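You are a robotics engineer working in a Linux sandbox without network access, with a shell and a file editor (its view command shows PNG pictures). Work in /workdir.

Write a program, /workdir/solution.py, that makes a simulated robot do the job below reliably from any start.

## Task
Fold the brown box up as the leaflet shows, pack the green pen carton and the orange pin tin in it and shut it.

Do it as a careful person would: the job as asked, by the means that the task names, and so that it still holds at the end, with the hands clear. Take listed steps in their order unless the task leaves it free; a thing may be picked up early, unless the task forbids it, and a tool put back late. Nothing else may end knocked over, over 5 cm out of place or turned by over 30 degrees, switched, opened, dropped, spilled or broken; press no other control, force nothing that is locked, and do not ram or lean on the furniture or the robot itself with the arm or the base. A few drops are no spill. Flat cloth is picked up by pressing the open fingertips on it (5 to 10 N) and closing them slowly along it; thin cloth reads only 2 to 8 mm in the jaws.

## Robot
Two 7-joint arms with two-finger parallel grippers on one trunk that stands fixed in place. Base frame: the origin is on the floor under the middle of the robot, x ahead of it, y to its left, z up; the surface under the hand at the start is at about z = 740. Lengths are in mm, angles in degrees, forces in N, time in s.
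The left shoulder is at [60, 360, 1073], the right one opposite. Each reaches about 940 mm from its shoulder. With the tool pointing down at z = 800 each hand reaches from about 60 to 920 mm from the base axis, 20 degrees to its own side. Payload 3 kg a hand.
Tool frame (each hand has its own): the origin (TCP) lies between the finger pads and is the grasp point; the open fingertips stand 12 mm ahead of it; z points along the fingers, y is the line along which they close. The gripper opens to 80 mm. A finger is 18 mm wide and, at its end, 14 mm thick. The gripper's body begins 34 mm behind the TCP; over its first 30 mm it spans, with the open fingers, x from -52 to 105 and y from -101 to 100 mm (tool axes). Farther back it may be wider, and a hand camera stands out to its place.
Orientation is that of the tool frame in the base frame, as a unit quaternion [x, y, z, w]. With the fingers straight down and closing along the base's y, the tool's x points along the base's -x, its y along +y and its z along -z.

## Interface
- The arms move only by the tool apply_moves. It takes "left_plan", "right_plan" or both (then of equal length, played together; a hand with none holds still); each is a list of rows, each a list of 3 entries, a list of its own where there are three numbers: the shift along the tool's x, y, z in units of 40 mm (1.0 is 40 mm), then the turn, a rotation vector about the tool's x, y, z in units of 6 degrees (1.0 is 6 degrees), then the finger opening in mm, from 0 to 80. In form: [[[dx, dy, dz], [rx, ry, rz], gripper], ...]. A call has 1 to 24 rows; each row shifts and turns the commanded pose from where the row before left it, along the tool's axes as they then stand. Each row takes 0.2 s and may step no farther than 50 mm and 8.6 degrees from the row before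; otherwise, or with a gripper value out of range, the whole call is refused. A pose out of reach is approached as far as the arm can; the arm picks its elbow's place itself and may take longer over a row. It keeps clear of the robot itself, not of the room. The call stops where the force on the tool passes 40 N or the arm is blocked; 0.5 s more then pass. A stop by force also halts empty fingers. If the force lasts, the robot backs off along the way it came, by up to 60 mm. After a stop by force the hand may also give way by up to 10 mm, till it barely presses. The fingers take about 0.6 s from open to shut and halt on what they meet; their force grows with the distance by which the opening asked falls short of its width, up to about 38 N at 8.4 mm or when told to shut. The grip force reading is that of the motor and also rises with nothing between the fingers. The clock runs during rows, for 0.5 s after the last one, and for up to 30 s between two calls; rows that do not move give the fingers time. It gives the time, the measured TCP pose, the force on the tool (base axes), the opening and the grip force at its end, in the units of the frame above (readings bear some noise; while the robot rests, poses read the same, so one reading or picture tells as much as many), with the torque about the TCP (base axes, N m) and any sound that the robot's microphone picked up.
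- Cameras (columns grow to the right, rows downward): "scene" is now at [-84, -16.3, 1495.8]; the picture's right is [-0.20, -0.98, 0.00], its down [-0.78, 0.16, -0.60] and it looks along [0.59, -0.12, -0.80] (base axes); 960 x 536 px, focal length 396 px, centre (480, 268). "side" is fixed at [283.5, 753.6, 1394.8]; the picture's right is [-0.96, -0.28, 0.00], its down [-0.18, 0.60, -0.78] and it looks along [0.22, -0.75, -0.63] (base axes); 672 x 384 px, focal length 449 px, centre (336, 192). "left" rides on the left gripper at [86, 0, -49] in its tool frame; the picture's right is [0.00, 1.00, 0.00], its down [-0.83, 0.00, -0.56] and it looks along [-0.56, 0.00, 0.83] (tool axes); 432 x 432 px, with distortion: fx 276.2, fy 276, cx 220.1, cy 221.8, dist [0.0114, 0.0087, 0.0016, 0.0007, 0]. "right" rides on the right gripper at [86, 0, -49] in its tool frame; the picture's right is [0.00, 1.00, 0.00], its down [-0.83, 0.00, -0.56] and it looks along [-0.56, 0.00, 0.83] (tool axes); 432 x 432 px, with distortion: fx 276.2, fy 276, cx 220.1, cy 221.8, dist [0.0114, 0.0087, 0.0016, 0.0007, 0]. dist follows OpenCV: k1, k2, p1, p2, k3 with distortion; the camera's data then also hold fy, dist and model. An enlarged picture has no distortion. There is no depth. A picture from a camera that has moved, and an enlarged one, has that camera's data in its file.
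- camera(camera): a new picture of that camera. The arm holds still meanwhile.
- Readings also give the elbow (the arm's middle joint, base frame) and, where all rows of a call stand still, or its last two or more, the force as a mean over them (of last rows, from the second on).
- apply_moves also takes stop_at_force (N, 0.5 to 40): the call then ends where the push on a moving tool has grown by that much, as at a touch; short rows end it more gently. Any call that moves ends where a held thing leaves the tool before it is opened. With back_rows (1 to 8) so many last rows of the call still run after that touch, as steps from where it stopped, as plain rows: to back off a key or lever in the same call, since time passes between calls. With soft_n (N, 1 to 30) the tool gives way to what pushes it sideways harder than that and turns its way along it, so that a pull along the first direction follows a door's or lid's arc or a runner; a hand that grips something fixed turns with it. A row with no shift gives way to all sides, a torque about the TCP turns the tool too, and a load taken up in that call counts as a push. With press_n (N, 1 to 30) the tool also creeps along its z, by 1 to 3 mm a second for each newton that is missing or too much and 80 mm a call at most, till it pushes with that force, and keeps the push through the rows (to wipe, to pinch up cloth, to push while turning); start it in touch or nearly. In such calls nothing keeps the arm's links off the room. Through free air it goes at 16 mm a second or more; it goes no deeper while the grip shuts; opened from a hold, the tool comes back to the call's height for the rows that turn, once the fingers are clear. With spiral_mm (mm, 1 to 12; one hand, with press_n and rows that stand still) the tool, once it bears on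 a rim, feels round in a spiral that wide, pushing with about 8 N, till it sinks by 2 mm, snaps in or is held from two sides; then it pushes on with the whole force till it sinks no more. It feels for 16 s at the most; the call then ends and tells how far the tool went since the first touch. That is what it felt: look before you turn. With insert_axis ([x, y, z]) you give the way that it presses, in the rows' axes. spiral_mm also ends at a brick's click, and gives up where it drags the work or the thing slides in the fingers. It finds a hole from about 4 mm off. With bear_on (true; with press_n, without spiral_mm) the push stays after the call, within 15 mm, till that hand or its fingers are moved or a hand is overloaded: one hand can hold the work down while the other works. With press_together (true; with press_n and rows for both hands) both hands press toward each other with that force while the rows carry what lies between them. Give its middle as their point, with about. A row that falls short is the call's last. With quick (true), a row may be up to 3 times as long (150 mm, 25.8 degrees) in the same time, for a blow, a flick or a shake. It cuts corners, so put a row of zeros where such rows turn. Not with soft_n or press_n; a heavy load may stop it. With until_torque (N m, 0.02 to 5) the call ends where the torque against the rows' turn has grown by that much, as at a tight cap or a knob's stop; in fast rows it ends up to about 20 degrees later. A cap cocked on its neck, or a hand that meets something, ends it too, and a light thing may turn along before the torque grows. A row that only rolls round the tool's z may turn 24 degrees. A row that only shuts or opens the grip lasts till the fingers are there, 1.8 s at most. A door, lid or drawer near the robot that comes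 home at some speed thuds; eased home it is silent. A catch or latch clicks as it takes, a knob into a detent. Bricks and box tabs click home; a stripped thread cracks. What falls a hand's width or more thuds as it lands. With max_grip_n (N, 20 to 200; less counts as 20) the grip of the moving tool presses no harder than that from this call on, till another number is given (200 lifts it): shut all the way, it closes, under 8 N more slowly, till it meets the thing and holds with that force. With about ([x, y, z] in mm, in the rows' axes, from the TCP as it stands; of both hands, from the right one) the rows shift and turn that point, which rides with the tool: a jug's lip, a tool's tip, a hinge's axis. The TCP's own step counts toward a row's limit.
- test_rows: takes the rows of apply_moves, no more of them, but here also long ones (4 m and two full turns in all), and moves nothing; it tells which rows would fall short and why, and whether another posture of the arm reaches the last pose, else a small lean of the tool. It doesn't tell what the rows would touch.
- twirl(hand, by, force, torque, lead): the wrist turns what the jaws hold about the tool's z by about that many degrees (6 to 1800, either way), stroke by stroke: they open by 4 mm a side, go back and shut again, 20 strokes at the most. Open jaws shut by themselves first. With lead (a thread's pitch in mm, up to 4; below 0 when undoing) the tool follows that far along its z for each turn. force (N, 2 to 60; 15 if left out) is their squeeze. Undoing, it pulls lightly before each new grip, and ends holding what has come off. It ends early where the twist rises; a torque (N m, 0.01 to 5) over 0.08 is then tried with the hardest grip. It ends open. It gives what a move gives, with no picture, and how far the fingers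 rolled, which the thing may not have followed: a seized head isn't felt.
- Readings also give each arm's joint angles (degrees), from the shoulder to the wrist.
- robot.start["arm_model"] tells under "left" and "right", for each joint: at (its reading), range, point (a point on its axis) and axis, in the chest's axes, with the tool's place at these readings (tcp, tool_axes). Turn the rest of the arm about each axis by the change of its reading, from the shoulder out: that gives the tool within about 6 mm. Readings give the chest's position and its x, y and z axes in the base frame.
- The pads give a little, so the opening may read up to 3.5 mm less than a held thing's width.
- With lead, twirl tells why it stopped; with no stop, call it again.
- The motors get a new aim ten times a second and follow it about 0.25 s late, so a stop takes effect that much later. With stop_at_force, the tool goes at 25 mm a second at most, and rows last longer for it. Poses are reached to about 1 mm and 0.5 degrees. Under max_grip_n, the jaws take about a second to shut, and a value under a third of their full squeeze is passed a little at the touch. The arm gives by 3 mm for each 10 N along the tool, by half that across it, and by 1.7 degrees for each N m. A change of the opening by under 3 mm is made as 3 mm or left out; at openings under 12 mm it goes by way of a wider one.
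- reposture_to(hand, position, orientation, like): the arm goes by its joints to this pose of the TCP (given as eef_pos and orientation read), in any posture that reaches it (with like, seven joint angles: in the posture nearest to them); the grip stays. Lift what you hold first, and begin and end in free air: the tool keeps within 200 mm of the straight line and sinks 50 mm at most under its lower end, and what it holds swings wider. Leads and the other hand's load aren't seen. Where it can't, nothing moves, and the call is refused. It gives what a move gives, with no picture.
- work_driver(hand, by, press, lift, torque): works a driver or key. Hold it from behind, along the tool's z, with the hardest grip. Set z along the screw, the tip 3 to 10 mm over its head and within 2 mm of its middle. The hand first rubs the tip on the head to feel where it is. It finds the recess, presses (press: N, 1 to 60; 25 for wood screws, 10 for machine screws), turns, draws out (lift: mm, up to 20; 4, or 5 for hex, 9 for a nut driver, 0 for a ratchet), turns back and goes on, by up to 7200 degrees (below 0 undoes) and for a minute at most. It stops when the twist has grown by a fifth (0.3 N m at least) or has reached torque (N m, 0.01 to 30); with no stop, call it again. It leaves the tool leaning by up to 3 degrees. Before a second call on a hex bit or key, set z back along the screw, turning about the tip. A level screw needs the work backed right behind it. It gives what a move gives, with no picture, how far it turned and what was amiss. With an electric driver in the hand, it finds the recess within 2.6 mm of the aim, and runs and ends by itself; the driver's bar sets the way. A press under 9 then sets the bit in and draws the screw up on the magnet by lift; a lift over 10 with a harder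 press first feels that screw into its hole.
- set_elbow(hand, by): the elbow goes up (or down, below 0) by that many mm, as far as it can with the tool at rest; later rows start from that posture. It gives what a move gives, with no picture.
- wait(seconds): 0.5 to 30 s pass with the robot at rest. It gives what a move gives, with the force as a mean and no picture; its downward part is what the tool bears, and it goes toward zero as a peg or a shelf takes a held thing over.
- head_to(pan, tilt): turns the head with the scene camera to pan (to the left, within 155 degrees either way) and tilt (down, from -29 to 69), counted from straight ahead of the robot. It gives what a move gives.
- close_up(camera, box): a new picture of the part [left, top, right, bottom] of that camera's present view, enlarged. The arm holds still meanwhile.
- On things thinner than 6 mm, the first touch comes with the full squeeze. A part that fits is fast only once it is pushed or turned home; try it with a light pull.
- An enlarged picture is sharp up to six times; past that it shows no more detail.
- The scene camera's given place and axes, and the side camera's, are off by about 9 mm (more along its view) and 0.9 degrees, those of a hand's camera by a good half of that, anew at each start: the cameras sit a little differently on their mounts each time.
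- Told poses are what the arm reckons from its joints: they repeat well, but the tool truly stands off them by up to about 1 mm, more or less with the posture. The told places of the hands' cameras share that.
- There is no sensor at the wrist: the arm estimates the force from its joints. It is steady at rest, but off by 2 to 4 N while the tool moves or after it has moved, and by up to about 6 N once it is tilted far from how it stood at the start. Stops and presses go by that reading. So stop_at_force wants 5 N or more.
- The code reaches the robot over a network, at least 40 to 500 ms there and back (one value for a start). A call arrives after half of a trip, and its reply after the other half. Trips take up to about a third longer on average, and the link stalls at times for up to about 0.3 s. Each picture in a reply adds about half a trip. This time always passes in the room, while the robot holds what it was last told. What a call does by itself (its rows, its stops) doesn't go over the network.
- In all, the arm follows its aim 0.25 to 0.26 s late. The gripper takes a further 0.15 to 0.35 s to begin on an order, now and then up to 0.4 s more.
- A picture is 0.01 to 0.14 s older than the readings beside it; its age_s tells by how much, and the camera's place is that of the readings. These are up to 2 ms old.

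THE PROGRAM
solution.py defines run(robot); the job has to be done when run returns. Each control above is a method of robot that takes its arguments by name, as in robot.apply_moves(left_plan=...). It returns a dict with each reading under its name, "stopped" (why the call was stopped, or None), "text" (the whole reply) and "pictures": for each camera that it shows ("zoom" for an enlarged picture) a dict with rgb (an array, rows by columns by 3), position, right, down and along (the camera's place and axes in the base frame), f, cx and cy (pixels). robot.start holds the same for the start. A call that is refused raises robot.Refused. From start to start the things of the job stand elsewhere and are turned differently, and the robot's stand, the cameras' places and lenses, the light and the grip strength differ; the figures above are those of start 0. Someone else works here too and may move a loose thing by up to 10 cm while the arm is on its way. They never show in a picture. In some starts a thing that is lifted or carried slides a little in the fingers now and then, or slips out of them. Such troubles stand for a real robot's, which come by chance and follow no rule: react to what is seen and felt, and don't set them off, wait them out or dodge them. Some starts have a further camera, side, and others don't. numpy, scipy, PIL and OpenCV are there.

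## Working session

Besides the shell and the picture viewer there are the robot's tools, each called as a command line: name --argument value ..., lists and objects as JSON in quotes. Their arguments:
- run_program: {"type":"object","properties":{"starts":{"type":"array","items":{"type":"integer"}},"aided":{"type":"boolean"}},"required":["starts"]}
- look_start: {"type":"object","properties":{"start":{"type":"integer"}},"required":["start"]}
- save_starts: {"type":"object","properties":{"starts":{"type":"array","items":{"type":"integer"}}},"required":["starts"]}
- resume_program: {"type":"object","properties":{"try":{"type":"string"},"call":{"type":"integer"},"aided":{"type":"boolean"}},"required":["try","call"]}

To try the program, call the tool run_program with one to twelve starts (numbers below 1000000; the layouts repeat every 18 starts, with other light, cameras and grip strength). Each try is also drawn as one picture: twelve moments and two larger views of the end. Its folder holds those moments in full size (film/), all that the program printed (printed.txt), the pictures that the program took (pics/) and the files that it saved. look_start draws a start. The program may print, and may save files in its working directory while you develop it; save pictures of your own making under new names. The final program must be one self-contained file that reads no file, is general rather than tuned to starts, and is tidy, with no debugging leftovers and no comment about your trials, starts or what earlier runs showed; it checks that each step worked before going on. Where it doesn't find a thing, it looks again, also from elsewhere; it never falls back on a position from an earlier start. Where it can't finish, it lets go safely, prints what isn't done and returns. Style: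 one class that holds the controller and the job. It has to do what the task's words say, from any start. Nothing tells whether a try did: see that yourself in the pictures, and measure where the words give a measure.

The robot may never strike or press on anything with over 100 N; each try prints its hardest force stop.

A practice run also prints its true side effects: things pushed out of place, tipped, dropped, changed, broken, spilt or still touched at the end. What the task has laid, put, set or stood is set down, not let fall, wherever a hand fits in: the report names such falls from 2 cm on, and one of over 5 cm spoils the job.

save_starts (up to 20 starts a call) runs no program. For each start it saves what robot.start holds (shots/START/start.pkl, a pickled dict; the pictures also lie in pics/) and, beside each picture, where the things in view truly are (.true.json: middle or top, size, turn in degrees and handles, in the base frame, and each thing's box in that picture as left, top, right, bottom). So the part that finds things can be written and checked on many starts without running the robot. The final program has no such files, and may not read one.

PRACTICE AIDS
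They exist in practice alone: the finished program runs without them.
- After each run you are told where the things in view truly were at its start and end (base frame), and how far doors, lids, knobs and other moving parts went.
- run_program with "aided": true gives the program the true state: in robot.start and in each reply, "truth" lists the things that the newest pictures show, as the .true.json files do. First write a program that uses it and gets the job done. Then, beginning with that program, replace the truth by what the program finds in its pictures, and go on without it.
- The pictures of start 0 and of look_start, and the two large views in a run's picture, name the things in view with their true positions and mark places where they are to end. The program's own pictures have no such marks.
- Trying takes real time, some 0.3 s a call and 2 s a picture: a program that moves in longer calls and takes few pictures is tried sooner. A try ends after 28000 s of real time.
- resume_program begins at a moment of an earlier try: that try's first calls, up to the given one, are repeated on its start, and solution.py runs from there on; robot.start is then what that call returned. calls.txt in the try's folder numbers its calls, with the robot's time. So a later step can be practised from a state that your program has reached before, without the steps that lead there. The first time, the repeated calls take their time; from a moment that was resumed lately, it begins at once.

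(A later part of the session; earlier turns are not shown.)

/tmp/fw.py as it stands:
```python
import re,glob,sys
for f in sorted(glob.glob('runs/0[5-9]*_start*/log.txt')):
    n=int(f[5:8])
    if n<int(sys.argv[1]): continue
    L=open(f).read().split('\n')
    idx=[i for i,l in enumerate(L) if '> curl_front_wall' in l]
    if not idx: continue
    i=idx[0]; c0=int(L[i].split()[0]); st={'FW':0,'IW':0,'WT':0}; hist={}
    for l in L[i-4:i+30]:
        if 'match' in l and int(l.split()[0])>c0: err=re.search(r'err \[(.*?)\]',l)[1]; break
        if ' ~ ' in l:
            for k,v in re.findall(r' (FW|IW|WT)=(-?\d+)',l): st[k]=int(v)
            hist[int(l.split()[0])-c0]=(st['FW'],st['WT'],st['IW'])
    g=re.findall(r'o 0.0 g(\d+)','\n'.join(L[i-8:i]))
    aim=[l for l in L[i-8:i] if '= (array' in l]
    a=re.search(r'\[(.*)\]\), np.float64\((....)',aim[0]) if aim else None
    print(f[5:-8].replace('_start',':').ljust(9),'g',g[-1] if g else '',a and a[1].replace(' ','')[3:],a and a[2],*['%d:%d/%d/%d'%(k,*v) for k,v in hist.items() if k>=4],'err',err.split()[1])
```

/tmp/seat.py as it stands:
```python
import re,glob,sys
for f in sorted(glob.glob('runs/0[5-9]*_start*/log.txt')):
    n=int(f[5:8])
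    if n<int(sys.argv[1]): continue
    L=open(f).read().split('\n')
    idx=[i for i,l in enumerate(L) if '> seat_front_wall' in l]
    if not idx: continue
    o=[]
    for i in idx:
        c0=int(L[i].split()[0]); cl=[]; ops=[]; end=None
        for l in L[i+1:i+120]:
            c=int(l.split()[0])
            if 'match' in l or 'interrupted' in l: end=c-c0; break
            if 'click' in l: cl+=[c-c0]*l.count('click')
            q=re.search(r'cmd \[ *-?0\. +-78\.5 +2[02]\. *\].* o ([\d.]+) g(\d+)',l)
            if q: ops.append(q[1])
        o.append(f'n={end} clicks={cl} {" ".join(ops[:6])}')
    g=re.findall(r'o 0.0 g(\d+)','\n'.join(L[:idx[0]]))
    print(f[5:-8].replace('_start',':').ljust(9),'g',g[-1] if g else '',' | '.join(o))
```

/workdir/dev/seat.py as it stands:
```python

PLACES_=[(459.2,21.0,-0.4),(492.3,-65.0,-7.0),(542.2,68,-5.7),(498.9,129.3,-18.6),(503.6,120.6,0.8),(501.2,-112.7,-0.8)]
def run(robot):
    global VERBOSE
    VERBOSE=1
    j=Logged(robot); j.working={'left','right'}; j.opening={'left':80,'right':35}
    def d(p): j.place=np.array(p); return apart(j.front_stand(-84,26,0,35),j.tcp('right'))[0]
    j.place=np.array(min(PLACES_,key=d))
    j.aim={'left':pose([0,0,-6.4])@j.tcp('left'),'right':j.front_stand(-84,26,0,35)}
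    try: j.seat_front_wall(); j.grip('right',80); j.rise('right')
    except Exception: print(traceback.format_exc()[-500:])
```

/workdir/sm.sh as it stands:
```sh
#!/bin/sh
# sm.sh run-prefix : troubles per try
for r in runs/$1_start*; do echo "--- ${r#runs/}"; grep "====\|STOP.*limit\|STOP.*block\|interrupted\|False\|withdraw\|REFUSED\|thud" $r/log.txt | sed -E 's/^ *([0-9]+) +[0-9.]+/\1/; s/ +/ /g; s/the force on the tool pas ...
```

run_program --starts '[452,456,457,458,470,374,413,5010,5012,5015]' --aided true

```text
start 452: the program ran to its end; ended at 1075 s after 499 calls; force stops 1, the hardest at 40 N; side effects: none; picture: runs/082_start452/film.png
truly, at the start (base frame, mm): brown box middle [463.0, 215.0, 741.0], turned -18.0 degrees; green pen carton middle [331.0, -43.0, 749.0], turned -58.0 degrees; brown box inside top [463.0, 217.0, 743.0], turned -18.0 degrees; orange pin tin middle [500.0, -65.0, 749.0], turned -158.0 degrees; brown box back wall middle [497.0, 319.0, 741.0], turned to -0.0 degrees (shut 90.0, open 0.0); brown box lid middle [530.0, 418.0, 741.0], turned to 0.0 degrees (shut 90.0, open 0.0); brown box right back ear middle [610.0, 280.0, 741.0], turned to 0.0 degrees (shut 90.0, open 0.0); brown box right lid wing middle [633.0, 387.0, 741.0], turned to 0.0 degrees (shut 90.0, open 0.0); brown box left back ear middle [383.0, 355.0, 741.0], turned to 0.0 degrees (shut 90.0, open 0.0); brown box left lid wing middle [428.0, 455.0, 741.0], turned to 0.0 degrees (shut 90.0, open 0.0); brown box right side middle [576.0, 178.0, 741.0], turned to 0.0 degrees (shut 90.0, open 0.0); brown box left side middle [350.0, 252.0, 741.0], turned to 0.0 degrees (shut 90.0, open 0.0); brown box lid flap middle [561.0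, 512.0, 741.0], turned to 0.0 degrees (shut 90.0, open 0.0); brown box inner wall middle [410.0, 53.0, 741.0], turned to -0.0 degrees (shut 90.0, open 0.0); brown box wall top middle [419.0, 82.0, 741.0], turned to -0.0 degrees (shut 90.0, open 0.0); brown box front wall middle [429.0, 111.0, 741.0], turned to -0.0 degrees (shut 90.0, open 0.0)
truly, at the end (base frame, mm): brown box middle [390.0, -7.0, 741.0], turned 1.0 degrees; green pen carton middle [392.0, -24.0, 752.0], turned -178.0 degrees; brown box inside top [390.0, -6.0, 743.0], turned 1.0 degrees; orange pin tin middle [391.0, 30.0, 752.0], turned -127.0 degrees; thumb nut middle [530.0, 750.0, 747.0], turned 90.0 degrees; die spring middle [610.0, 750.0, 752.0], turned 90.0 degrees
truly, parts that move: brown box back wall turns from 90 (shut) to 0 (open) degrees: -0 at the start, -0.5 to 90.6 on the way, 87.8 at the end; brown box lid turns from 90 (shut) to 0 (open) degrees: 0 at the start, -0.5 to 94.3 on the way, 94.3 at the end; brown box right back ear turns from 90 (shut) to 0 (open) degrees: 0 at the start, -40.6 to 161.2 on the way, 89.5 at the end; brown box right lid wing turns from 90 (shut) to 0 (open) degrees: 0 at the start, 0 to 164.8 on the way, 96.2 at the end; brown box left back ear turns from 90 (shut) to 0 (open) degrees: 0 at the start, -46.6 to 159.8 on the way, 89.5 at the end; brown box left lid wing turns from 90 (shut) to 0 (open) degrees: 0 at the start, 0 to 163.5 on the way, 95.6 at the end; brown box right side turns from 90 (shut) to 0 (open) degrees: 0 at the start, 0 to 150 on the way, 90.7 at the end; brown box left side turns from 90 (shut) to 0 (open) degrees: 0 at the start, 0 to 151.6 on the way, 90.7 at the end
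The box is folded, packed and shut.
calls 499 t 1074.9

start 456: the program ran to its end; ended at 917 s after 436 calls; force stops 0; side effects: none; picture: runs/082_start456/film.png
truly, at the start (base frame, mm): brown box middle [535.0, 147.0, 741.0], turned 23.0 degrees; green pen carton middle [533.0, -15.0, 752.0], turned -170.0 degrees; brown box inside top [534.0, 149.0, 743.0], turned 23.0 degrees; orange pin tin middle [704.0, 22.0, 751.0], turned -156.0 degrees; brown box inner wall middle [602.0, -9.0, 741.0], turned to 0.0 degrees (shut 90.0, open 0.0); brown box back wall middle [492.0, 248.0, 741.0], turned to 0.0 degrees (shut 90.0, open 0.0); brown box wall top middle [590.0, 19.0, 741.0], turned to 0.0 degrees (shut 90.0, open 0.0); brown box left back ear middle [383.0, 199.0, 741.0], turned to 0.0 degrees (shut 90.0, open 0.0); brown box lid middle [450.0, 343.0, 741.0], turned to 0.0 degrees (shut 90.0, open 0.0); brown box left lid wing middle [350.0, 304.0, 741.0], turned to 0.0 degrees (shut 90.0, open 0.0); brown box front wall middle [578.0, 47.0, 741.0], turned to -0.0 degrees (shut 90.0, open 0.0); brown box left side middle [425.0, 100.0, 742.0], turned to 0.0 degrees (shut 90.0, open 0.0); brown box right back ear middle [602.0, 293.0, 741.0], turned to 0.0 degrees (shut 90.0, open 0.0); brown box right front ear middle [687.0, 96.0, 741.0], turned to -0.0 degrees (shut 90.0, open 0.0); brown box right lid wing middle [548.0, 389.0, 741.0], turned to 0.0 degrees (shut 90.0, open 0.0); brown box lid flap middle [411.0, 435.0, 741.0], turned to 0.0 degrees (shut 90.0, open 0.0)
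truly, at the end (base frame, mm): brown box middle [586.0, 7.0, 741.0], turned 16.0 degrees; green pen carton middle [592.0, -8.0, 752.0], turned -164.0 degrees; brown box inside top [586.0, 9.0, 743.0], turned 16.0 degrees; orange pin tin middle [577.0, 41.0, 752.0], turned -96.0 degrees
truly, parts that move: brown box inner wall turns from 90 (shut) to 0 (open) degrees: 0 at the start, 0 to 128.3 on the way, 95.6 at the end; brown box back wall turns from 90 (shut) to 0 (open) degrees: 0 at the start, -0.2 to 90.6 on the way, 87.8 at the end; brown box wall top turns from 90 (shut) to 0 (open) degrees: 0 at the start, 0 to 90.4 on the way, 83.7 at the end; brown box left back ear turns from 90 (shut) to 0 (open) degrees: 0 at the start, -37.9 to 161.7 on the way, 89.5 at the end; brown box lid turns from 90 (shut) to 0 (open) degrees: 0 at the start, -0.7 to 93.7 on the way, 93.7 at the end; brown box left lid wing turns from 90 (shut) to 0 (open) degrees: 0 at the start, 0 to 164.1 on the way, 95.9 at the end; brown box front wall turns from 90 (shut) to 0 (open) degrees: -0 at the start, -0 to 90.5 on the way, 89.5 at the end; brown box left side turns from 90 (shut) to 0 (open) degrees: 0 at the start, -0.1 to 149.3 on the way, 90.9 at the end
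The box is folded, packed and shut.
calls 436 t 916.9

start 457: the program ran to its end; ended at 934 s after 437 calls; force stops 1, the hardest at 40 N; side effects: none; picture: runs/082_start457/film.png
truly, at the start (base frame, mm): brown box middle [574.0, 239.0, 742.0], turned 0.0 degrees; green pen carton middle [522.0, -152.0, 749.0], turned -51.0 degrees; brown box inside top [574.0, 241.0, 743.0], turned 0.0 degrees; orange pin tin middle [551.0, -39.0, 749.0], turned 173.0 degrees; brown box back wall middle [574.0, 348.0, 742.0], turned to -0.1 degrees (shut 90.0, open 0.0); brown box left side middle [455.0, 239.0, 742.0], turned to -0.0 degrees (shut 90.0, open 0.0); brown box right side middle [693.0, 239.0, 742.0], turned to -0.0 degrees (shut 90.0, open 0.0); brown box left back ear middle [455.0, 347.0, 742.0], turned to -0.0 degrees (shut 90.0, open 0.0); brown box right back ear middle [693.0, 346.0, 742.0], turned to -0.0 degrees (shut 90.0, open 0.0); brown box front wall middle [574.0, 130.0, 742.0], turned to 0.0 degrees (shut 90.0, open 0.0); brown box wall top middle [574.0, 99.0, 742.0], turned to -0.0 degrees (shut 90.0, open 0.0); brown box lid middle [574.0, 452.0, 742.0], turned to 0.1 degrees (shut 90.0, open 0.0); brown box left front ear middle [455.0, 131.0, 742.0], turned to 0.0 degrees (shut 90.0, open 0.0); brown box right front ear middle [693.0, 131.0, 742.0], turned to 0.0 degrees (shut 90.0, open 0.0); brown box inner wall middle [574.0, 68.0, 742.0], turned to 0.0 degrees (shut 90.0, open 0.0); brown box left lid wing middle [466.0, 456.0, 742.0], turned to -0.0 degrees (shut 90.0, open 0.0)
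truly, at the end (base frame, mm): brown box middle [502.0, -24.0, 741.0], turned 1.0 degrees; green pen carton middle [505.0, -42.0, 752.0], turned -179.0 degrees; brown box inside top [502.0, -22.0, 743.0], turned 1.0 degrees; orange pin tin middle [503.0, 11.0, 752.0], turned 144.0 degrees; thumb nut middle [680.0, 700.0, 747.0], turned 90.0 degrees
truly, parts that move: brown box back wall turns from 90 (shut) to 0 (open) degrees: -0.1 at the start, -0.2 to 90.6 on the way, 87.8 at the end; brown box left side turns from 90 (shut) to 0 (open) degrees: -0 at the start, -0 to 150 on the way, 91 at the end; brown box right side turns from 90 (shut) to 0 (open) degrees: -0 at the start, -0 to 146.8 on the way, 89.7 at the end; brown box left back ear turns from 90 (shut) to 0 (open) degrees: -0 at the start, -40.4 to 160.8 on the way, 89.5 at the end; brown box right back ear turns from 90 (shut) to 0 (open) degrees: -0 at the start, -27.9 to 161.4 on the way, 89.5 at the end; brown box front wall turns from 90 (shut) to 0 (open) degrees: 0 at the start, 0 to 90.5 on the way, 89.5 at the end; brown box wall top turns from 90 (shut) to 0 (open) degrees: -0 at the start, -0 to 90.9 on the way, 84.4 at the end; brown box lid turns from 90 (shut) to 0 (open) degrees: 0.1 at the start, -0.7 to 93.5 on the way, 93.5 at the end
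The box is folded, packed and shut.
calls 437 t 933.7

start 458: the program ran to its end; ended at 885 s after 424 calls; force stops 0; side effects: none; picture: runs/082_start458/film.png
truly, at the start (base frame, mm): brown box middle [538.0, 124.0, 742.0], turned -23.0 degrees; green pen carton middle [481.0, -225.0, 749.0], turned 102.0 degrees; brown box inside top [539.0, 125.0, 743.0], turned -23.0 degrees; orange pin tin middle [741.0, -204.0, 749.0], turned 16.0 degrees; brown box lid middle [621.0, 320.0, 742.0], turned to 0.1 degrees (shut 90.0, open 0.0); brown box back wall middle [581.0, 224.0, 742.0], turned to -0.1 degrees (shut 90.0, open 0.0); brown box right lid wing middle [722.0, 281.0, 742.0], turned to -0.0 degrees (shut 90.0, open 0.0); brown box right back ear middle [690.0, 176.0, 742.0], turned to -0.0 degrees (shut 90.0, open 0.0); box leaflet middle [847.0, 133.0, 873.0], turned -108.0 degrees; brown box lid flap middle [660.0, 412.0, 741.0], turned to -0.0 degrees (shut 90.0, open 0.0); brown box left lid wing middle [523.0, 365.0, 742.0], turned to -0.0 degrees (shut 90.0, open 0.0); brown box left back ear middle [470.0, 269.0, 742.0], turned to -0.0 degrees (shut 90.0, open 0.0); brown box right side middle [648.0, 77.0, 742.0], turned to -0.0 degrees (shut 90.0, open 0.0); brown box inner wall middle [471.0, -33.0, 742.0], turned to 0.0 degrees (shut 90.0, open 0.0); brown box wall top middle [483.0, -5.0, 742.0], turned to -0.0 degrees (shut 90.0, open 0.0); brown box left side middle [428.0, 170.0, 742.0], turned to -0.0 degrees (shut 90.0, open 0.0)
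truly, at the end (base frame, mm): brown box middle [491.0, -41.0, 741.0], turned 1.0 degrees; green pen carton middle [491.0, -59.0, 752.0], turned 1.0 degrees; brown box inside top [491.0, -39.0, 743.0], turned 1.0 degrees; orange pin tin middle [491.0, -4.0, 752.0], turned 62.0 degrees; thumb nut middle [680.0, 600.0, 747.0], turned 90.0 degrees
truly, parts that move: brown box lid turns from 90 (shut) to 0 (open) degrees: 0.1 at the start, -0.6 to 94.6 on the way, 94.6 at the end; brown box back wall turns from 90 (shut) to 0 (open) degrees: -0.1 at the start, -0.5 to 90.6 on the way, 87.9 at the end; brown box right lid wing turns from 90 (shut) to 0 (open) degrees: -0 at the start, -0 to 163.1 on the way, 95.2 at the end; brown box right back ear turns from 90 (shut) to 0 (open) degrees: -0 at the start, -27.9 to 160.7 on the way, 89.5 at the end; brown box lid flap turns from 90 (shut) to 0 (open) degrees: -0 at the start, -0.1 to 107.4 on the way, 85.2 at the end; brown box left lid wing turns from 90 (shut) to 0 (open) degrees: -0 at the start, -0 to 161.3 on the way, 94.3 at the end; brown box left back ear turns from 90 (shut) to 0 (open) degrees: -0 at the start, -39.1 to 160.7 on the way, 89.5 at the end; brown box right side turns from 90 (shut) to 0 (open) degrees: -0 at the start, -0 to 146.9 on the way, 91 at the end
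The box is folded, packed and shut.
calls 423 t 884.6

start 470: the program ran to its end; ended at 959 s after 465 calls; force stops 0; side effects: none; picture: runs/082_start470/film.png
truly, at the start (base frame, mm): brown box middle [463.0, 215.0, 741.0], turned -18.0 degrees; green pen carton middle [331.0, -43.0, 749.0], turned -58.0 degrees; brown box inside top [463.0, 217.0, 743.0], turned -18.0 degrees; orange pin tin middle [500.0, -65.0, 749.0], turned -158.0 degrees; brown box inner wall middle [410.0, 53.0, 741.0], turned to -0.0 degrees (shut 90.0, open 0.0); brown box right front ear middle [542.0, 76.0, 741.0], turned to -0.0 degrees (shut 90.0, open 0.0); brown box lid middle [530.0, 418.0, 741.0], turned to 0.0 degrees (shut 90.0, open 0.0); brown box wall top middle [419.0, 82.0, 741.0], turned to -0.0 degrees (shut 90.0, open 0.0); brown box back wall middle [497.0, 319.0, 741.0], turned to -0.0 degrees (shut 90.0, open 0.0); brown box left lid wing middle [428.0, 455.0, 741.0], turned to 0.0 degrees (shut 90.0, open 0.0); brown box front wall middle [429.0, 111.0, 741.0], turned to -0.0 degrees (shut 90.0, open 0.0); brown box lid flap middle [561.0, 512.0, 741.0], turned to 0.0 degrees (shut 90.0, open 0.0); brown box right lid wing middle [633.0, 387.0, 741.0], turned to 0.0 degrees (shut 90.0, open 0.0); brown box left back ear middle [383.0, 355.0, 741.0], turned to 0.0 degrees (shut 90.0, open 0.0); brown box right back ear middle [610.0, 280.0, 741.0], turned to 0.0 degrees (shut 90.0, open 0.0); brown box right side middle [576.0, 178.0, 741.0], turned to 0.0 degrees (shut 90.0, open 0.0)
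truly, at the end (base frame, mm): brown box middle [398.0, -39.0, 741.0], turned 1.0 degrees; green pen carton middle [400.0, -57.0, 752.0], turned -179.0 degrees; brown box inside top [398.0, -37.0, 743.0], turned 1.0 degrees; orange pin tin middle [399.0, -3.0, 752.0], turned -127.0 degrees; thumb nut middle [530.0, 750.0, 747.0], turned 90.0 degrees; die spring middle [610.0, 750.0, 752.0], turned 90.0 degrees
truly, parts that move: brown box inner wall turns from 90 (shut) to 0 (open) degrees: -0 at the start, -0 to 125.7 on the way, 96.2 at the end; brown box right front ear turns from 90 (shut) to 0 (open) degrees: -0 at the start, -34.2 to 155.3 on the way, 89.6 at the end; brown box lid turns from 90 (shut) to 0 (open) degrees: 0 at the start, -0.5 to 94.6 on the way, 94.6 at the end; brown box wall top turns from 90 (shut) to 0 (open) degrees: -0 at the start, -0 to 90 on the way, 83 at the end; brown box back wall turns from 90 (shut) to 0 (open) degrees: -0 at the start, -0.5 to 90.6 on the way, 87.9 at the end; brown box left lid wing turns from 90 (shut) to 0 (open) degrees: 0 at the start, 0 to 161.9 on the way, 94.4 at the end; brown box front wall turns from 90 (shut) to 0 (open) degrees: -0 at the start, -0 to 90.5 on the way, 89.5 at the end; brown box lid flap turns from 90 (shut) to 0 (open) degrees: 0 at the start, -0.1 to 110.8 on the way, 85.2 at the end
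The box is folded, packed and shut.
calls 465 t 958.7

start 374: the program ran to its end; ended at 858 s after 436 calls; force stops 0; side effects: none; picture: runs/082_start374/film.png
truly, at the start (base frame, mm): brown box middle [580.0, 28.0, 741.0], turned -13.0 degrees; green pen carton middle [502.0, -152.0, 752.0], turned 168.0 degrees; brown box inside top [580.0, 29.0, 743.0], turned -13.0 degrees; orange pin tin middle [712.0, -192.0, 749.0], turned 134.0 degrees; brown box inner wall middle [542.0, -139.0, 741.0], turned to 0.0 degrees (shut 90.0, open 0.0); brown box wall top middle [548.0, -109.0, 741.0], turned to -0.0 degrees (shut 90.0, open 0.0); brown box front wall middle [555.0, -79.0, 741.0], turned to -0.0 degrees (shut 90.0, open 0.0); brown box back wall middle [604.0, 134.0, 741.0], turned to 0.0 degrees (shut 90.0, open 0.0); brown box lid middle [627.0, 236.0, 741.0], turned to 0.0 degrees (shut 90.0, open 0.0); brown box right front ear middle [672.0, -104.0, 742.0], turned to -0.0 degrees (shut 90.0, open 0.0); brown box left front ear middle [440.0, -51.0, 742.0], turned to -0.0 degrees (shut 90.0, open 0.0); brown box right back ear middle [720.0, 106.0, 741.0], turned to 0.0 degrees (shut 90.0, open 0.0); brown box left back ear middle [488.0, 159.0, 741.0], turned to 0.0 degrees (shut 90.0, open 0.0); brown box right lid wing middle [734.0, 215.0, 741.0], turned to 0.0 degrees (shut 90.0, open 0.0); brown box left lid wing middle [523.0, 263.0, 741.0], turned to 0.0 degrees (shut 90.0, open 0.0); brown box right side middle [696.0, 1.0, 742.0], turned to -0.0 degrees (shut 90.0, open 0.0)
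truly, at the end (base frame, mm): brown box middle [494.0, -89.0, 741.0], turned -3.0 degrees; green pen carton middle [494.0, -106.0, 752.0], turned 177.0 degrees; brown box inside top [494.0, -87.0, 743.0], turned -3.0 degrees; orange pin tin middle [496.0, -53.0, 752.0], turned 176.0 degrees; thumb nut middle [680.0, 650.0, 747.0], turned 90.0 degrees
truly, parts that move: brown box inner wall turns from 90 (shut) to 0 (open) degrees: 0 at the start, 0 to 127.6 on the way, 93.3 at the end; brown box wall top turns from 90 (shut) to 0 (open) degrees: -0 at the start, -0 to 90 on the way, 86 at the end; brown box front wall turns from 90 (shut) to 0 (open) degrees: -0 at the start, -0.1 to 90.5 on the way, 89.5 at the end; brown box back wall turns from 90 (shut) to 0 (open) degrees: 0 at the start, -0.3 to 90.6 on the way, 87.8 at the end; brown box lid turns from 90 (shut) to 0 (open) degrees: 0 at the start, -0.6 to 94.1 on the way, 94 at the end; brown box right front ear turns from 90 (shut) to 0 (open) degrees: -0 at the start, -28.8 to 154.4 on the way, 89.6 at the end; brown box left front ear turns from 90 (shut) to 0 (open) degrees: -0 at the start, -44.7 to 155 on the way, 89.6 at the end; brown box right back ear turns from 90 (shut) to 0 (open) degrees: 0 at the start, -28.7 to 163 on the way, 89.5 at the end
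The box is folded, packed and shut.
calls 436 t 857.9

start 413: the program ran to its end; ended at 1067 s after 489 calls; force stops 1, the hardest at 40 N; side effects: none; picture: runs/082_start413/film.png
truly, at the start (base frame, mm): brown box middle [448.0, 276.0, 741.0], turned -13.0 degrees; green pen carton middle [404.0, -44.0, 749.0], turned 102.0 degrees; brown box inside top [449.0, 278.0, 743.0], turned -13.0 degrees; orange pin tin middle [624.0, 46.0, 749.0], turned 79.0 degrees; brown box left back ear middle [357.0, 408.0, 741.0], turned to 0.0 degrees (shut 90.0, open 0.0); brown box left side middle [332.0, 303.0, 741.0], turned to 0.0 degrees (shut 90.0, open 0.0); brown box back wall middle [473.0, 382.0, 741.0], turned to -0.0 degrees (shut 90.0, open 0.0); brown box left lid wing middle [392.0, 512.0, 741.0], turned to 0.0 degrees (shut 90.0, open 0.0); brown box lid middle [497.0, 484.0, 741.0], turned to 0.0 degrees (shut 90.0, open 0.0); brown box left front ear middle [308.0, 198.0, 741.0], turned to -0.0 degrees (shut 90.0, open 0.0); brown box front wall middle [424.0, 169.0, 741.0], turned to -0.0 degrees (shut 90.0, open 0.0); brown box right back ear middle [589.0, 354.0, 741.0], turned to 0.0 degrees (shut 90.0, open 0.0); brown box right side middle [564.0, 249.0, 741.0], turned to 0.0 degrees (shut 90.0, open 0.0); brown box wall top middle [417.0, 139.0, 741.0], turned to -0.0 degrees (shut 90.0, open 0.0); brown box inner wall middle [410.0, 110.0, 741.0], turned to -0.0 degrees (shut 90.0, open 0.0); brown box right lid wing middle [603.0, 463.0, 741.0], turned to 0.0 degrees (shut 90.0, open 0.0)
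truly, at the end (base frame, mm): brown box middle [513.0, 79.0, 741.0], turned 2.0 degrees; green pen carton middle [514.0, 61.0, 752.0], turned 2.0 degrees; brown box inside top [513.0, 80.0, 743.0], turned 2.0 degrees; orange pin tin middle [511.0, 116.0, 752.0], turned 125.0 degrees; thumb nut middle [580.0, 800.0, 747.0], turned 90.0 degrees
truly, parts that move: brown box left back ear turns from 90 (shut) to 0 (open) degrees: 0 at the start, -40.2 to 160.7 on the way, 89.5 at the end; brown box left side turns from 90 (shut) to 0 (open) degrees: 0 at the start, 0 to 149.9 on the way, 91 at the end; brown box back wall turns from 90 (shut) to 0 (open) degrees: -0 at the start, -0.4 to 90.6 on the way, 87.8 at the end; brown box left lid wing turns from 90 (shut) to 0 (open) degrees: 0 at the start, 0 to 161.3 on the way, 94.3 at the end; brown box lid turns from 90 (shut) to 0 (open) degrees: 0 at the start, -0.6 to 94.3 on the way, 94.3 at the end; brown box left front ear turns from 90 (shut) to 0 (open) degrees: -0 at the start, -40.2 to 154.1 on the way, 89.6 at the end; brown box front wall turns from 90 (shut) to 0 (open) degrees: -0 at the start, -0 to 90.5 on the way, 89.5 at the end; brown box right back ear turns from 90 (shut) to 0 (open) degrees: 0 at the start, -33.1 to 162.4 on the way, 89.5 at the end
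The box is folded, packed and shut.
calls 489 t 1067.0

start 5010: the program ran to its end; ended at 1213 s after 559 calls; force stops 0; side effects: none; picture: runs/082_start5010/film.png
truly, at the start (base frame, mm): brown box middle [535.0, 148.0, 741.0], turned 23.0 degrees; green pen carton middle [533.0, -15.0, 752.0], turned -170.0 degrees; brown box inside top [534.0, 149.0, 743.0], turned 23.0 degrees; orange pin tin middle [704.0, 22.0, 751.0], turned -156.0 degrees; brown box right back ear middle [601.0, 294.0, 741.0], turned to 0.0 degrees (shut 90.0, open 0.0); brown box right lid wing middle [548.0, 389.0, 741.0], turned to 0.0 degrees (shut 90.0, open 0.0); brown box back wall middle [491.0, 248.0, 741.0], turned to 0.0 degrees (shut 90.0, open 0.0); brown box lid middle [450.0, 343.0, 741.0], turned to 0.0 degrees (shut 90.0, open 0.0); brown box right side middle [644.0, 195.0, 741.0], turned to 0.0 degrees (shut 90.0, open 0.0); brown box inner wall middle [602.0, -9.0, 741.0], turned to 0.0 degrees (shut 90.0, open 0.0); brown box left front ear middle [468.0, 2.0, 741.0], turned to -0.0 degrees (shut 90.0, open 0.0); brown box wall top middle [590.0, 19.0, 741.0], turned to 0.0 degrees (shut 90.0, open 0.0); brown box lid flap middle [411.0, 435.0, 741.0], turned to 0.0 degrees (shut 90.0, open 0.0); box leaflet middle [874.0, 210.0, 873.0], turned -93.0 degrees; brown box front wall middle [578.0, 47.0, 741.0], turned to -0.0 degrees (shut 90.0, open 0.0); brown box left lid wing middle [350.0, 304.0, 741.0], turned to 0.0 degrees (shut 90.0, open 0.0)
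truly, at the end (base frame, mm): brown box middle [591.0, 11.0, 741.0], turned 18.0 degrees; green pen carton middle [596.0, -6.0, 752.0], turned -163.0 degrees; brown box inside top [590.0, 12.0, 743.0], turned 18.0 degrees; orange pin tin middle [581.0, 46.0, 752.0], turned 147.0 degrees
truly, parts that move: brown box right back ear turns from 90 (shut) to 0 (open) degrees: 0 at the start, -33.9 to 160.9 on the way, 89.5 at the end; brown box right lid wing turns from 90 (shut) to 0 (open) degrees: 0 at the start, 0 to 162.6 on the way, 95.2 at the end; brown box back wall turns from 90 (shut) to 0 (open) degrees: 0 at the start, -0.3 to 90.6 on the way, 87.8 at the end; brown box lid turns from 90 (shut) to 0 (open) degrees: 0 at the start, -0.7 to 94 on the way, 94 at the end; brown box right side turns from 90 (shut) to 0 (open) degrees: 0 at the start, 0 to 148.4 on the way, 91 at the end; brown box inner wall turns from 90 (shut) to 0 (open) degrees: 0 at the start, 0 to 130.2 on the way, 95.2 at the end; brown box left front ear turns from 90 (shut) to 0 (open) degrees: -0 at the start, -39.8 to 156.3 on the way, 89.6 at the end; brown box wall top turns from 90 (shut) to 0 (open) degrees: 0 at the start, 0 to 90 on the way, 84 at the end
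The box is folded, packed and shut.
calls 559 t 1212.9

start 5012: the program ran to its end; ended at 899 s after 459 calls; force stops 0; side effects: none; picture: runs/082_start5012/film.png
truly, at the start (base frame, mm): brown box middle [538.0, 123.0, 742.0], turned -23.0 degrees; green pen carton middle [481.0, -226.0, 749.0], turned 102.0 degrees; brown box inside top [539.0, 125.0, 743.0], turned -23.0 degrees; orange pin tin middle [740.0, -204.0, 749.0], turned 16.0 degrees; brown box inner wall middle [471.0, -34.0, 742.0], turned to 0.0 degrees (shut 90.0, open 0.0); brown box back wall middle [581.0, 224.0, 742.0], turned to -0.1 degrees (shut 90.0, open 0.0); brown box wall top middle [483.0, -6.0, 742.0], turned to -0.0 degrees (shut 90.0, open 0.0); brown box right back ear middle [690.0, 176.0, 742.0], turned to -0.0 degrees (shut 90.0, open 0.0); brown box lid middle [621.0, 320.0, 742.0], turned to 0.1 degrees (shut 90.0, open 0.0); box leaflet middle [847.0, 133.0, 873.0], turned -108.0 degrees; brown box right front ear middle [606.0, -22.0, 742.0], turned to 0.0 degrees (shut 90.0, open 0.0); brown box right lid wing middle [722.0, 281.0, 742.0], turned to -0.0 degrees (shut 90.0, open 0.0); brown box front wall middle [495.0, 23.0, 742.0], turned to 0.0 degrees (shut 90.0, open 0.0); brown box right side middle [648.0, 77.0, 742.0], turned to -0.0 degrees (shut 90.0, open 0.0); brown box left back ear middle [471.0, 269.0, 742.0], turned to -0.0 degrees (shut 90.0, open 0.0); brown box left lid wing middle [523.0, 365.0, 742.0], turned to -0.0 degrees (shut 90.0, open 0.0)
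truly, at the end (base frame, mm): brown box middle [529.0, -211.0, 741.0], turned 0.0 degrees; green pen carton middle [530.0, -227.0, 752.0], turned 0.0 degrees; brown box inside top [529.0, -209.0, 743.0], turned 0.0 degrees; orange pin tin middle [530.0, -177.0, 752.0], turned 106.0 degrees; brown box wall top middle [529.0, -289.0, 797.0], turned to 83.9 degrees (shut 90.0, open 0.0); brown box left front ear middle [467.0, -289.0, 768.0], turned to 89.6 degrees (shut 90.0, open 0.0); brown box front wall middle [529.0, -292.0, 769.0], turned to 89.5 degrees (shut 90.0, open 0.0); brown box inner wall middle [529.0, -285.0, 770.0], turned to 95.3 degrees (shut 90.0, open 0.0); brown box lid flap middle [529.0, -281.0, 768.0], turned to 85.6 degrees (shut 90.0, open 0.0); thumb nut middle [680.0, 600.0, 747.0], turned 90.0 degrees; brown box right front ear middle [591.0, -289.0, 769.0], turned to 89.6 degrees (shut 90.0, open 0.0); brown box left side middle [438.0, -210.0, 769.0], turned to 91.0 degrees (shut 90.0, open 0.0); brown box left lid wing middle [444.0, -206.0, 773.0], turned to 94.1 degrees (shut 90.0, open 0.0); brown box lid middle [529.0, -203.0, 794.0], turned to 94.2 degrees (shut 90.0, open 0.0)
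truly, parts that move: brown box inner wall turns from 90 (shut) to 0 (open) degrees: 0 at the start, 0 to 127.6 on the way, 95.3 at the end; brown box back wall turns from 90 (shut) to 0 (open) degrees: -0.1 at the start, -0.5 to 90.6 on the way, 87.8 at the end; brown box wall top turns from 90 (shut) to 0 (open) degrees: -0 at the start, -0 to 90.7 on the way, 83.9 at the end; brown box right back ear turns from 90 (shut) to 0 (open) degrees: -0 at the start, -39.1 to 162.1 on the way, 89.5 at the end; brown box lid turns from 90 (shut) to 0 (open) degrees: 0.1 at the start, -0.6 to 94.2 on the way, 94.2 at the end; brown box right front ear turns from 90 (shut) to 0 (open) degrees: 0 at the start, -39.1 to 157.6 on the way, 89.6 at the end; brown box right lid wing turns from 90 (shut) to 0 (open) degrees: -0 at the start, -0 to 160.2 on the way, 93.2 at the end; brown box front wall turns from 90 (shut) to 0 (open) degrees: 0 at the start, 0 to 90.6 on the way, 89.5 at the end
The box is folded, packed and shut.
calls 459 t 899.2

start 5015: the program ran to its end; ended at 1143 s after 549 calls; force stops 1, the hardest at 40 N; side effects: none; picture: runs/082_start5015/film.png
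truly, at the start (base frame, mm): brown box middle [427.0, 126.0, 742.0], turned 6.0 degrees; green pen carton middle [414.0, -157.0, 749.0], turned 171.0 degrees; brown box inside top [426.0, 127.0, 743.0], turned 6.0 degrees; orange pin tin middle [575.0, -66.0, 749.0], turned -119.0 degrees; box leaflet middle [721.0, 205.0, 873.0], turned -91.0 degrees; brown box right back ear middle [533.0, 246.0, 742.0], turned to -0.0 degrees (shut 90.0, open 0.0); brown box right lid wing middle [511.0, 353.0, 742.0], turned to -0.0 degrees (shut 90.0, open 0.0); brown box back wall middle [415.0, 234.0, 742.0], turned to -0.1 degrees (shut 90.0, open 0.0); brown box lid middle [403.0, 338.0, 742.0], turned to 0.1 degrees (shut 90.0, open 0.0); brown box right side middle [545.0, 139.0, 742.0], turned to -0.0 degrees (shut 90.0, open 0.0); brown box inner wall middle [445.0, -44.0, 742.0], turned to 0.0 degrees (shut 90.0, open 0.0); brown box right front ear middle [557.0, 32.0, 742.0], turned to 0.0 degrees (shut 90.0, open 0.0); brown box wall top middle [442.0, -14.0, 742.0], turned to -0.0 degrees (shut 90.0, open 0.0); brown box lid flap middle [393.0, 436.0, 741.0], turned to -0.0 degrees (shut 90.0, open 0.0); brown box front wall middle [438.0, 17.0, 742.0], turned to 0.0 degrees (shut 90.0, open 0.0); brown box left lid wing middle [295.0, 329.0, 742.0], turned to -0.0 degrees (shut 90.0, open 0.0)
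truly, at the end (base frame, mm): brown box middle [410.0, -130.0, 741.0], turned 0.0 degrees; green pen carton middle [412.0, -146.0, 752.0], turned 180.0 degrees; brown box inside top [410.0, -128.0, 743.0], turned 0.0 degrees; orange pin tin middle [411.0, -91.0, 752.0], turned -155.0 degrees; thumb nut middle [580.0, 650.0, 747.0], turned 90.0 degrees; die spring middle [660.0, 650.0, 752.0], turned 90.0 degrees; brown box wall top middle [409.0, -208.0, 797.0], turned to 81.3 degrees (shut 90.0, open 0.0); brown box front wall middle [409.0, -211.0, 769.0], turned to 89.6 degrees (shut 90.0, open 0.0); brown box inner wall middle [409.0, -204.0, 770.0], turned to 97.9 degrees (shut 90.0, open 0.0); brown box left front ear middle [348.0, -208.0, 768.0], turned to 89.6 degrees (shut 90.0, open 0.0); brown box right front ear middle [471.0, -208.0, 768.0], turned to 89.6 degrees (shut 90.0, open 0.0); brown box lid flap middle [409.0, -200.0, 768.0], turned to 85.8 degrees (shut 90.0, open 0.0)
truly, parts that move: brown box right back ear turns from 90 (shut) to 0 (open) degrees: -0 at the start, -34 to 160.7 on the way, 89.5 at the end; brown box right lid wing turns from 90 (shut) to 0 (open) degrees: -0 at the start, -0 to 162.8 on the way, 95 at the end; brown box back wall turns from 90 (shut) to 0 (open) degrees: -0.1 at the start, -0.4 to 90.6 on the way, 87.8 at the end; brown box lid turns from 90 (shut) to 0 (open) degrees: 0.1 at the start, -0.5 to 94 on the way, 94 at the end; brown box right side turns from 90 (shut) to 0 (open) degrees: -0 at the start, -0 to 148.4 on the way, 91 at the end; brown box inner wall turns from 90 (shut) to 0 (open) degrees: 0 at the start, 0 to 129.5 on the way, 97.9 at the end; brown box right front ear turns from 90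 (shut) to 0 (open) degrees: 0 at the start, -34.1 to 155.5 on the way, 89.6 at the end; brown box wall top turns from 90 (shut) to 0 (open) degrees: -0 at the start, -0 to 90.7 on the way, 81.3 at the end
The box is folded, packed and shut.
calls 549 t 1142.8
```

```bash
cd /workdir; ./sm.sh 082; python /tmp/fw.py 82; python /tmp/seat.py 82 | cut -c1-120; grep -h " holds " runs/082_*/log.txt | sed -E 's/^ *([0-9]+) +[0-9.]+ +/\1 /' | awk '{print $3,substr($4,36),$5,$6,$7,$8,$9}' | sort | uniq -c | sort -k2,2 | head -50
```

```text
--- 082_start374
[0@0] [1@23] [2@25] [3@91] [4@128] [5@162] [6@224] [7@258] [8@282] [9@311] [10@337] [11@368] [12@388] [13@406] 
--- 082_start413
[0@0] [1@23] [2@25] [3@81] [4@118] [5@152] 
   233 => False [5@233] [6@266] [7@300] [8@324] 
   340 STOP row 3 (right hand): LIMIT at 40 N [9@352] [10@390] [11@421] [12@441] [13@459] 
--- 082_start452
[0@0] [1@23] [2@25] [3@80] [4@116] [5@150] 
   174 STOP row 8 (right hand): LIMIT at 40 N 
   174 interrupted: row 8 (right hand): LIMIT  
   174 > withdraw [5@186] [6@238] [7@272] [8@296] 
   316 interrupted: the left hand falls short 
   316 interrupted: the left hand falls short 
   316 > withdraw [8@327] [9@363] [10@400] [11@431] [12@451] [13@469] 
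--- 082_start456
[0@0] [1@23] [2@25] [3@80] [4@117] [5@151] [6@216] [7@250] [8@275] [9@312] [10@337] [11@368] [12@388] [13@406] 
--- 082_start457
[0@0] [1@23] [2@25] [3@90] [4@127] [5@161] [6@215] [7@249] [8@273] 
   289 STOP row 3 (right hand): LIMIT at 40 N [9@301] [10@338] [11@369] [12@389] [13@407] 
--- 082_start458
[0@0] 
   4 REFUSED reposture_to it found no way there; nothing moved [1@22] [2@24] [3@67] [4@104] [5@138] [6@200] [7@234] [8@258] [9@288] [10@324] [11@355] [12@375] [13@393] 
--- 082_start470
[0@0] [1@23] [2@25] 
   31 interrupted: the fingers met something 
   31 interrupted: the fingers met something 
   31 > withdraw [3@103] [4@139] [5@173] [6@225] [7@259] [8@283] [9@329] [10@366] [11@397] [12@417] [13@435] 
--- 082_start5010
[0@0] [1@23] [2@25] [3@82] [4@118] [5@152] 
   179 => False [5@179] 
   258 => False [5@258] [6@291] [7@325] [8@349] [9@386] [10@412] [11@443] 
   458 holds False 1110000000000000001337787899998533320000000000000000000 [42] [-34. -0. 14. 
   458 interrupted: the green pen carton isn't well in the fingers 
   458 > withdraw [11@464] 
   484 => False [11@484] [12@504] [13@529] 
--- 082_start5012
[0@0] [1@23] [2@25] [3@68] [4@105] [5@139] [6@195] [7@229] [8@254] [9@284] [10@309] [11@340] 
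   367 match right False 
   376 => False [11@376] [12@396] [13@419] 
--- 082_start5015
[0@0] [1@23] [2@25] [3@91] [4@128] [5@174] 
   204 STOP row 10 (right hand): LIMIT at 40 N ( [[-2.0, -0.0, 1.0], [-1.0, 1.0, 1.0]] 
   204 interrupted: row 10 (right hand): LIMIT 
   205 > withdraw [5@217] 
   227 > withdraw [5@238] [6@282] [7@316] [8@341] [9@378] [10@404] [11@444] 
   459 holds False 1311122222255556667766978887999999999900000000000000000 [54] [-23. -0. 10. 
   459 interrupted: the green pen carton isn't well in the fingers 
   459 > withdraw [11@465] [12@486] [13@509] 
082:374   g 20 -205.7,-1.2 4.67 4:4/19/34 5:0/14/102 7:55/14/89 9:21/7/57 err 0.9
082:413   g 29 -205.7,0.5 3.00 4:3/19/37 5:0/14/104 7:47/14/94 9:18/7/60 10:20/7/60 err 0.6
082:452   g 32 -205.7,0.8 3.39 4:1/18/40 5:1/14/108 7:27/14/104 10:0/3/55 11:7/3/48 err 2.3
082:456   g 26 -205.7,0.7 3.88 4:3/21/34 5:0/21/99 7:56/14/87 9:21/8/56 err 0.7
082:457   g 17 -204.4,0.3 3.64 4:3/21/34 5:0/16/101 7:53/16/89 9:20/8/57 err -1.2
082:458   g 17 -205.7,-0.2 3.98 4:0/34/21 5:0/34/83 7:60/28/69 9:24/17/47 err -0.3
082:470   g 23 -205.7,0.3 4.17 4:3/26/28 5:0/21/97 7:52/18/85 9:20/11/54 err 0.5
082:5010  g 20 -205.7,-1.3 6.63 5:0/0/0 err -0.3
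082:5012  g 21 -205.7,0.8 3.84 4:1/23/36 5:1/23/97 7:67/15/76 9:29/9/55 err 1.1
082:5015  g 34 -205.7,0.2 3.60 4:3/17/39 5:0/13/107 7:40/13/100 9:0/0/83 10:0/5/60 err 1.4
082:374   g 20 n=26 clicks=[19, 19] 10.0
082:413   g 28 n=45 clicks=[] 8.5 | n=16 clicks=[8, 8] 
082:452   g 33 n=25 clicks=[17, 17] 
082:456   g 26 n=26 clicks=[19, 19] 8.5
082:457   g 17 n=17 clicks=[10, 10] 
082:458   g 17 n=26 clicks=[18, 18] 9.9
082:470   g 23 n=16 clicks=[9, 9] 
082:5010  g 21 n=43 clicks=[]  | n=16 clicks=[8, 8] 
082:5012  g 21 n=17 clicks=[9, 9] 9.6
082:5015  g 34 n=17 clicks=[10, 10] 8.5
      1 False 20000000000000000000 [42] [-34. -0. 14.] 
      1 False 99900000000000000000 [54] [-23. -0. 10.] 
      1 True 77789799999000000000 [70] [-0. 0. 11.] 
      1 True 78658999998000000000 [70] [-2. 0. 11.] 
      1 True 78778799999000000000 [70] [-1. 0. 12.] 
      1 True 78778887788000000000 [70] [ 1. 1. 12.]
      1 True 79778767979000000000 [70] [ 0. 0. 12.]
      1 True 79778788899900000000 [72] [ 0. -0. 11.]
      1 True 79778799999900000000 [72] [ 1. 0. 12.]
      1 True 86586899999000000000 [70] [-1. 0. 12.] 
      1 True 87778599999200000000 [70] [ 0. 0. 11.]
      1 True 87888888899000000000 [70] [-1. -0. 11.] 
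      1 True 87978999999000000000 [70] [ 1. -0. 12.]
      1 True 87987999999900000000 [72] [-0. 0. 8.] 
      1 True 88778599999900000000 [72] [ 0. 1. 12.]
      1 True 88778599999900000000 [72] [-0. 1. 11.] 
      1 True 88787589999900000000 [72] [ 2. 0. 10.]
      1 True 88787589999900000000 [72] [ 2. 0. 11.]
      1 True 88797787999690000000 [74] [ 2. -0. 14.]
      1 True 88876799999400000000 [72] [-1. 0. 12.] 
      1 True 88878758999990000000 [74] [ 0. 0. 12.]
      1 True 88888776799000000000 [70] [ 1. 0. 12.]
      1 True 88888999998000000000 [70] [-2. 1. 11.] 
      1 True 88889999998000000000 [70] [-2. -0. 11.] 
      1 True 88889999999000000000 [70] [-2. 0. 12.] 
      1 True 88898999999990000000 [74] [2. 0. 8.] 
      1 True 88978999999900000000 [72] [ 1. -0. 8.]
      1 True 88987777869000000000 [70] [-0. -0. 9.] 
      1 True 88987999997500000000 [72] [0. 0. 8.] 
      1 True 88988888994000000000 [70] [-2. -0. 12.] 
      1 True 88988988999000000000 [70] [-3. 0. 10.] 
      1 True 88988999999000000000 [70] [-0. -0. 9.] 
      1 True 89778899999800000000 [72] [ 1. -0. 9.]
      1 True 89778899999900000000 [72] [1. 0. 9.] 
      1 True 89798789999940000000 [74] [ 2. -1. 14.]
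      1 True 89888999998000000000 [70] [-2. 0. 13.] 
      1 True 89888999999800000000 [72] [-0. 0. 11.] 
      1 True 89889879999840000000 [74] [ 1. -0. 14.]
      1 True 89988789999990000000 [74] [ 2. 2. 11.]
      1 True 89988988879400000000 [72] [-2. 0. 11.] 
      1 True 89989999989000000000 [70] [-3. 0. 11.] 
      1 True 98898899997550000000 [74] [2. 1. 8.] 
      1 True 98997999999900000000 [72] [-1. 0. 10.] 
      1 True 98998899999900000000 [72] [-0. 1. 11.] 
      1 True 99998000000000000000 [58] [-18. -0. 12.] 
      1 True 99998000000000000000 [58] [-18. 1. 12.] 
```

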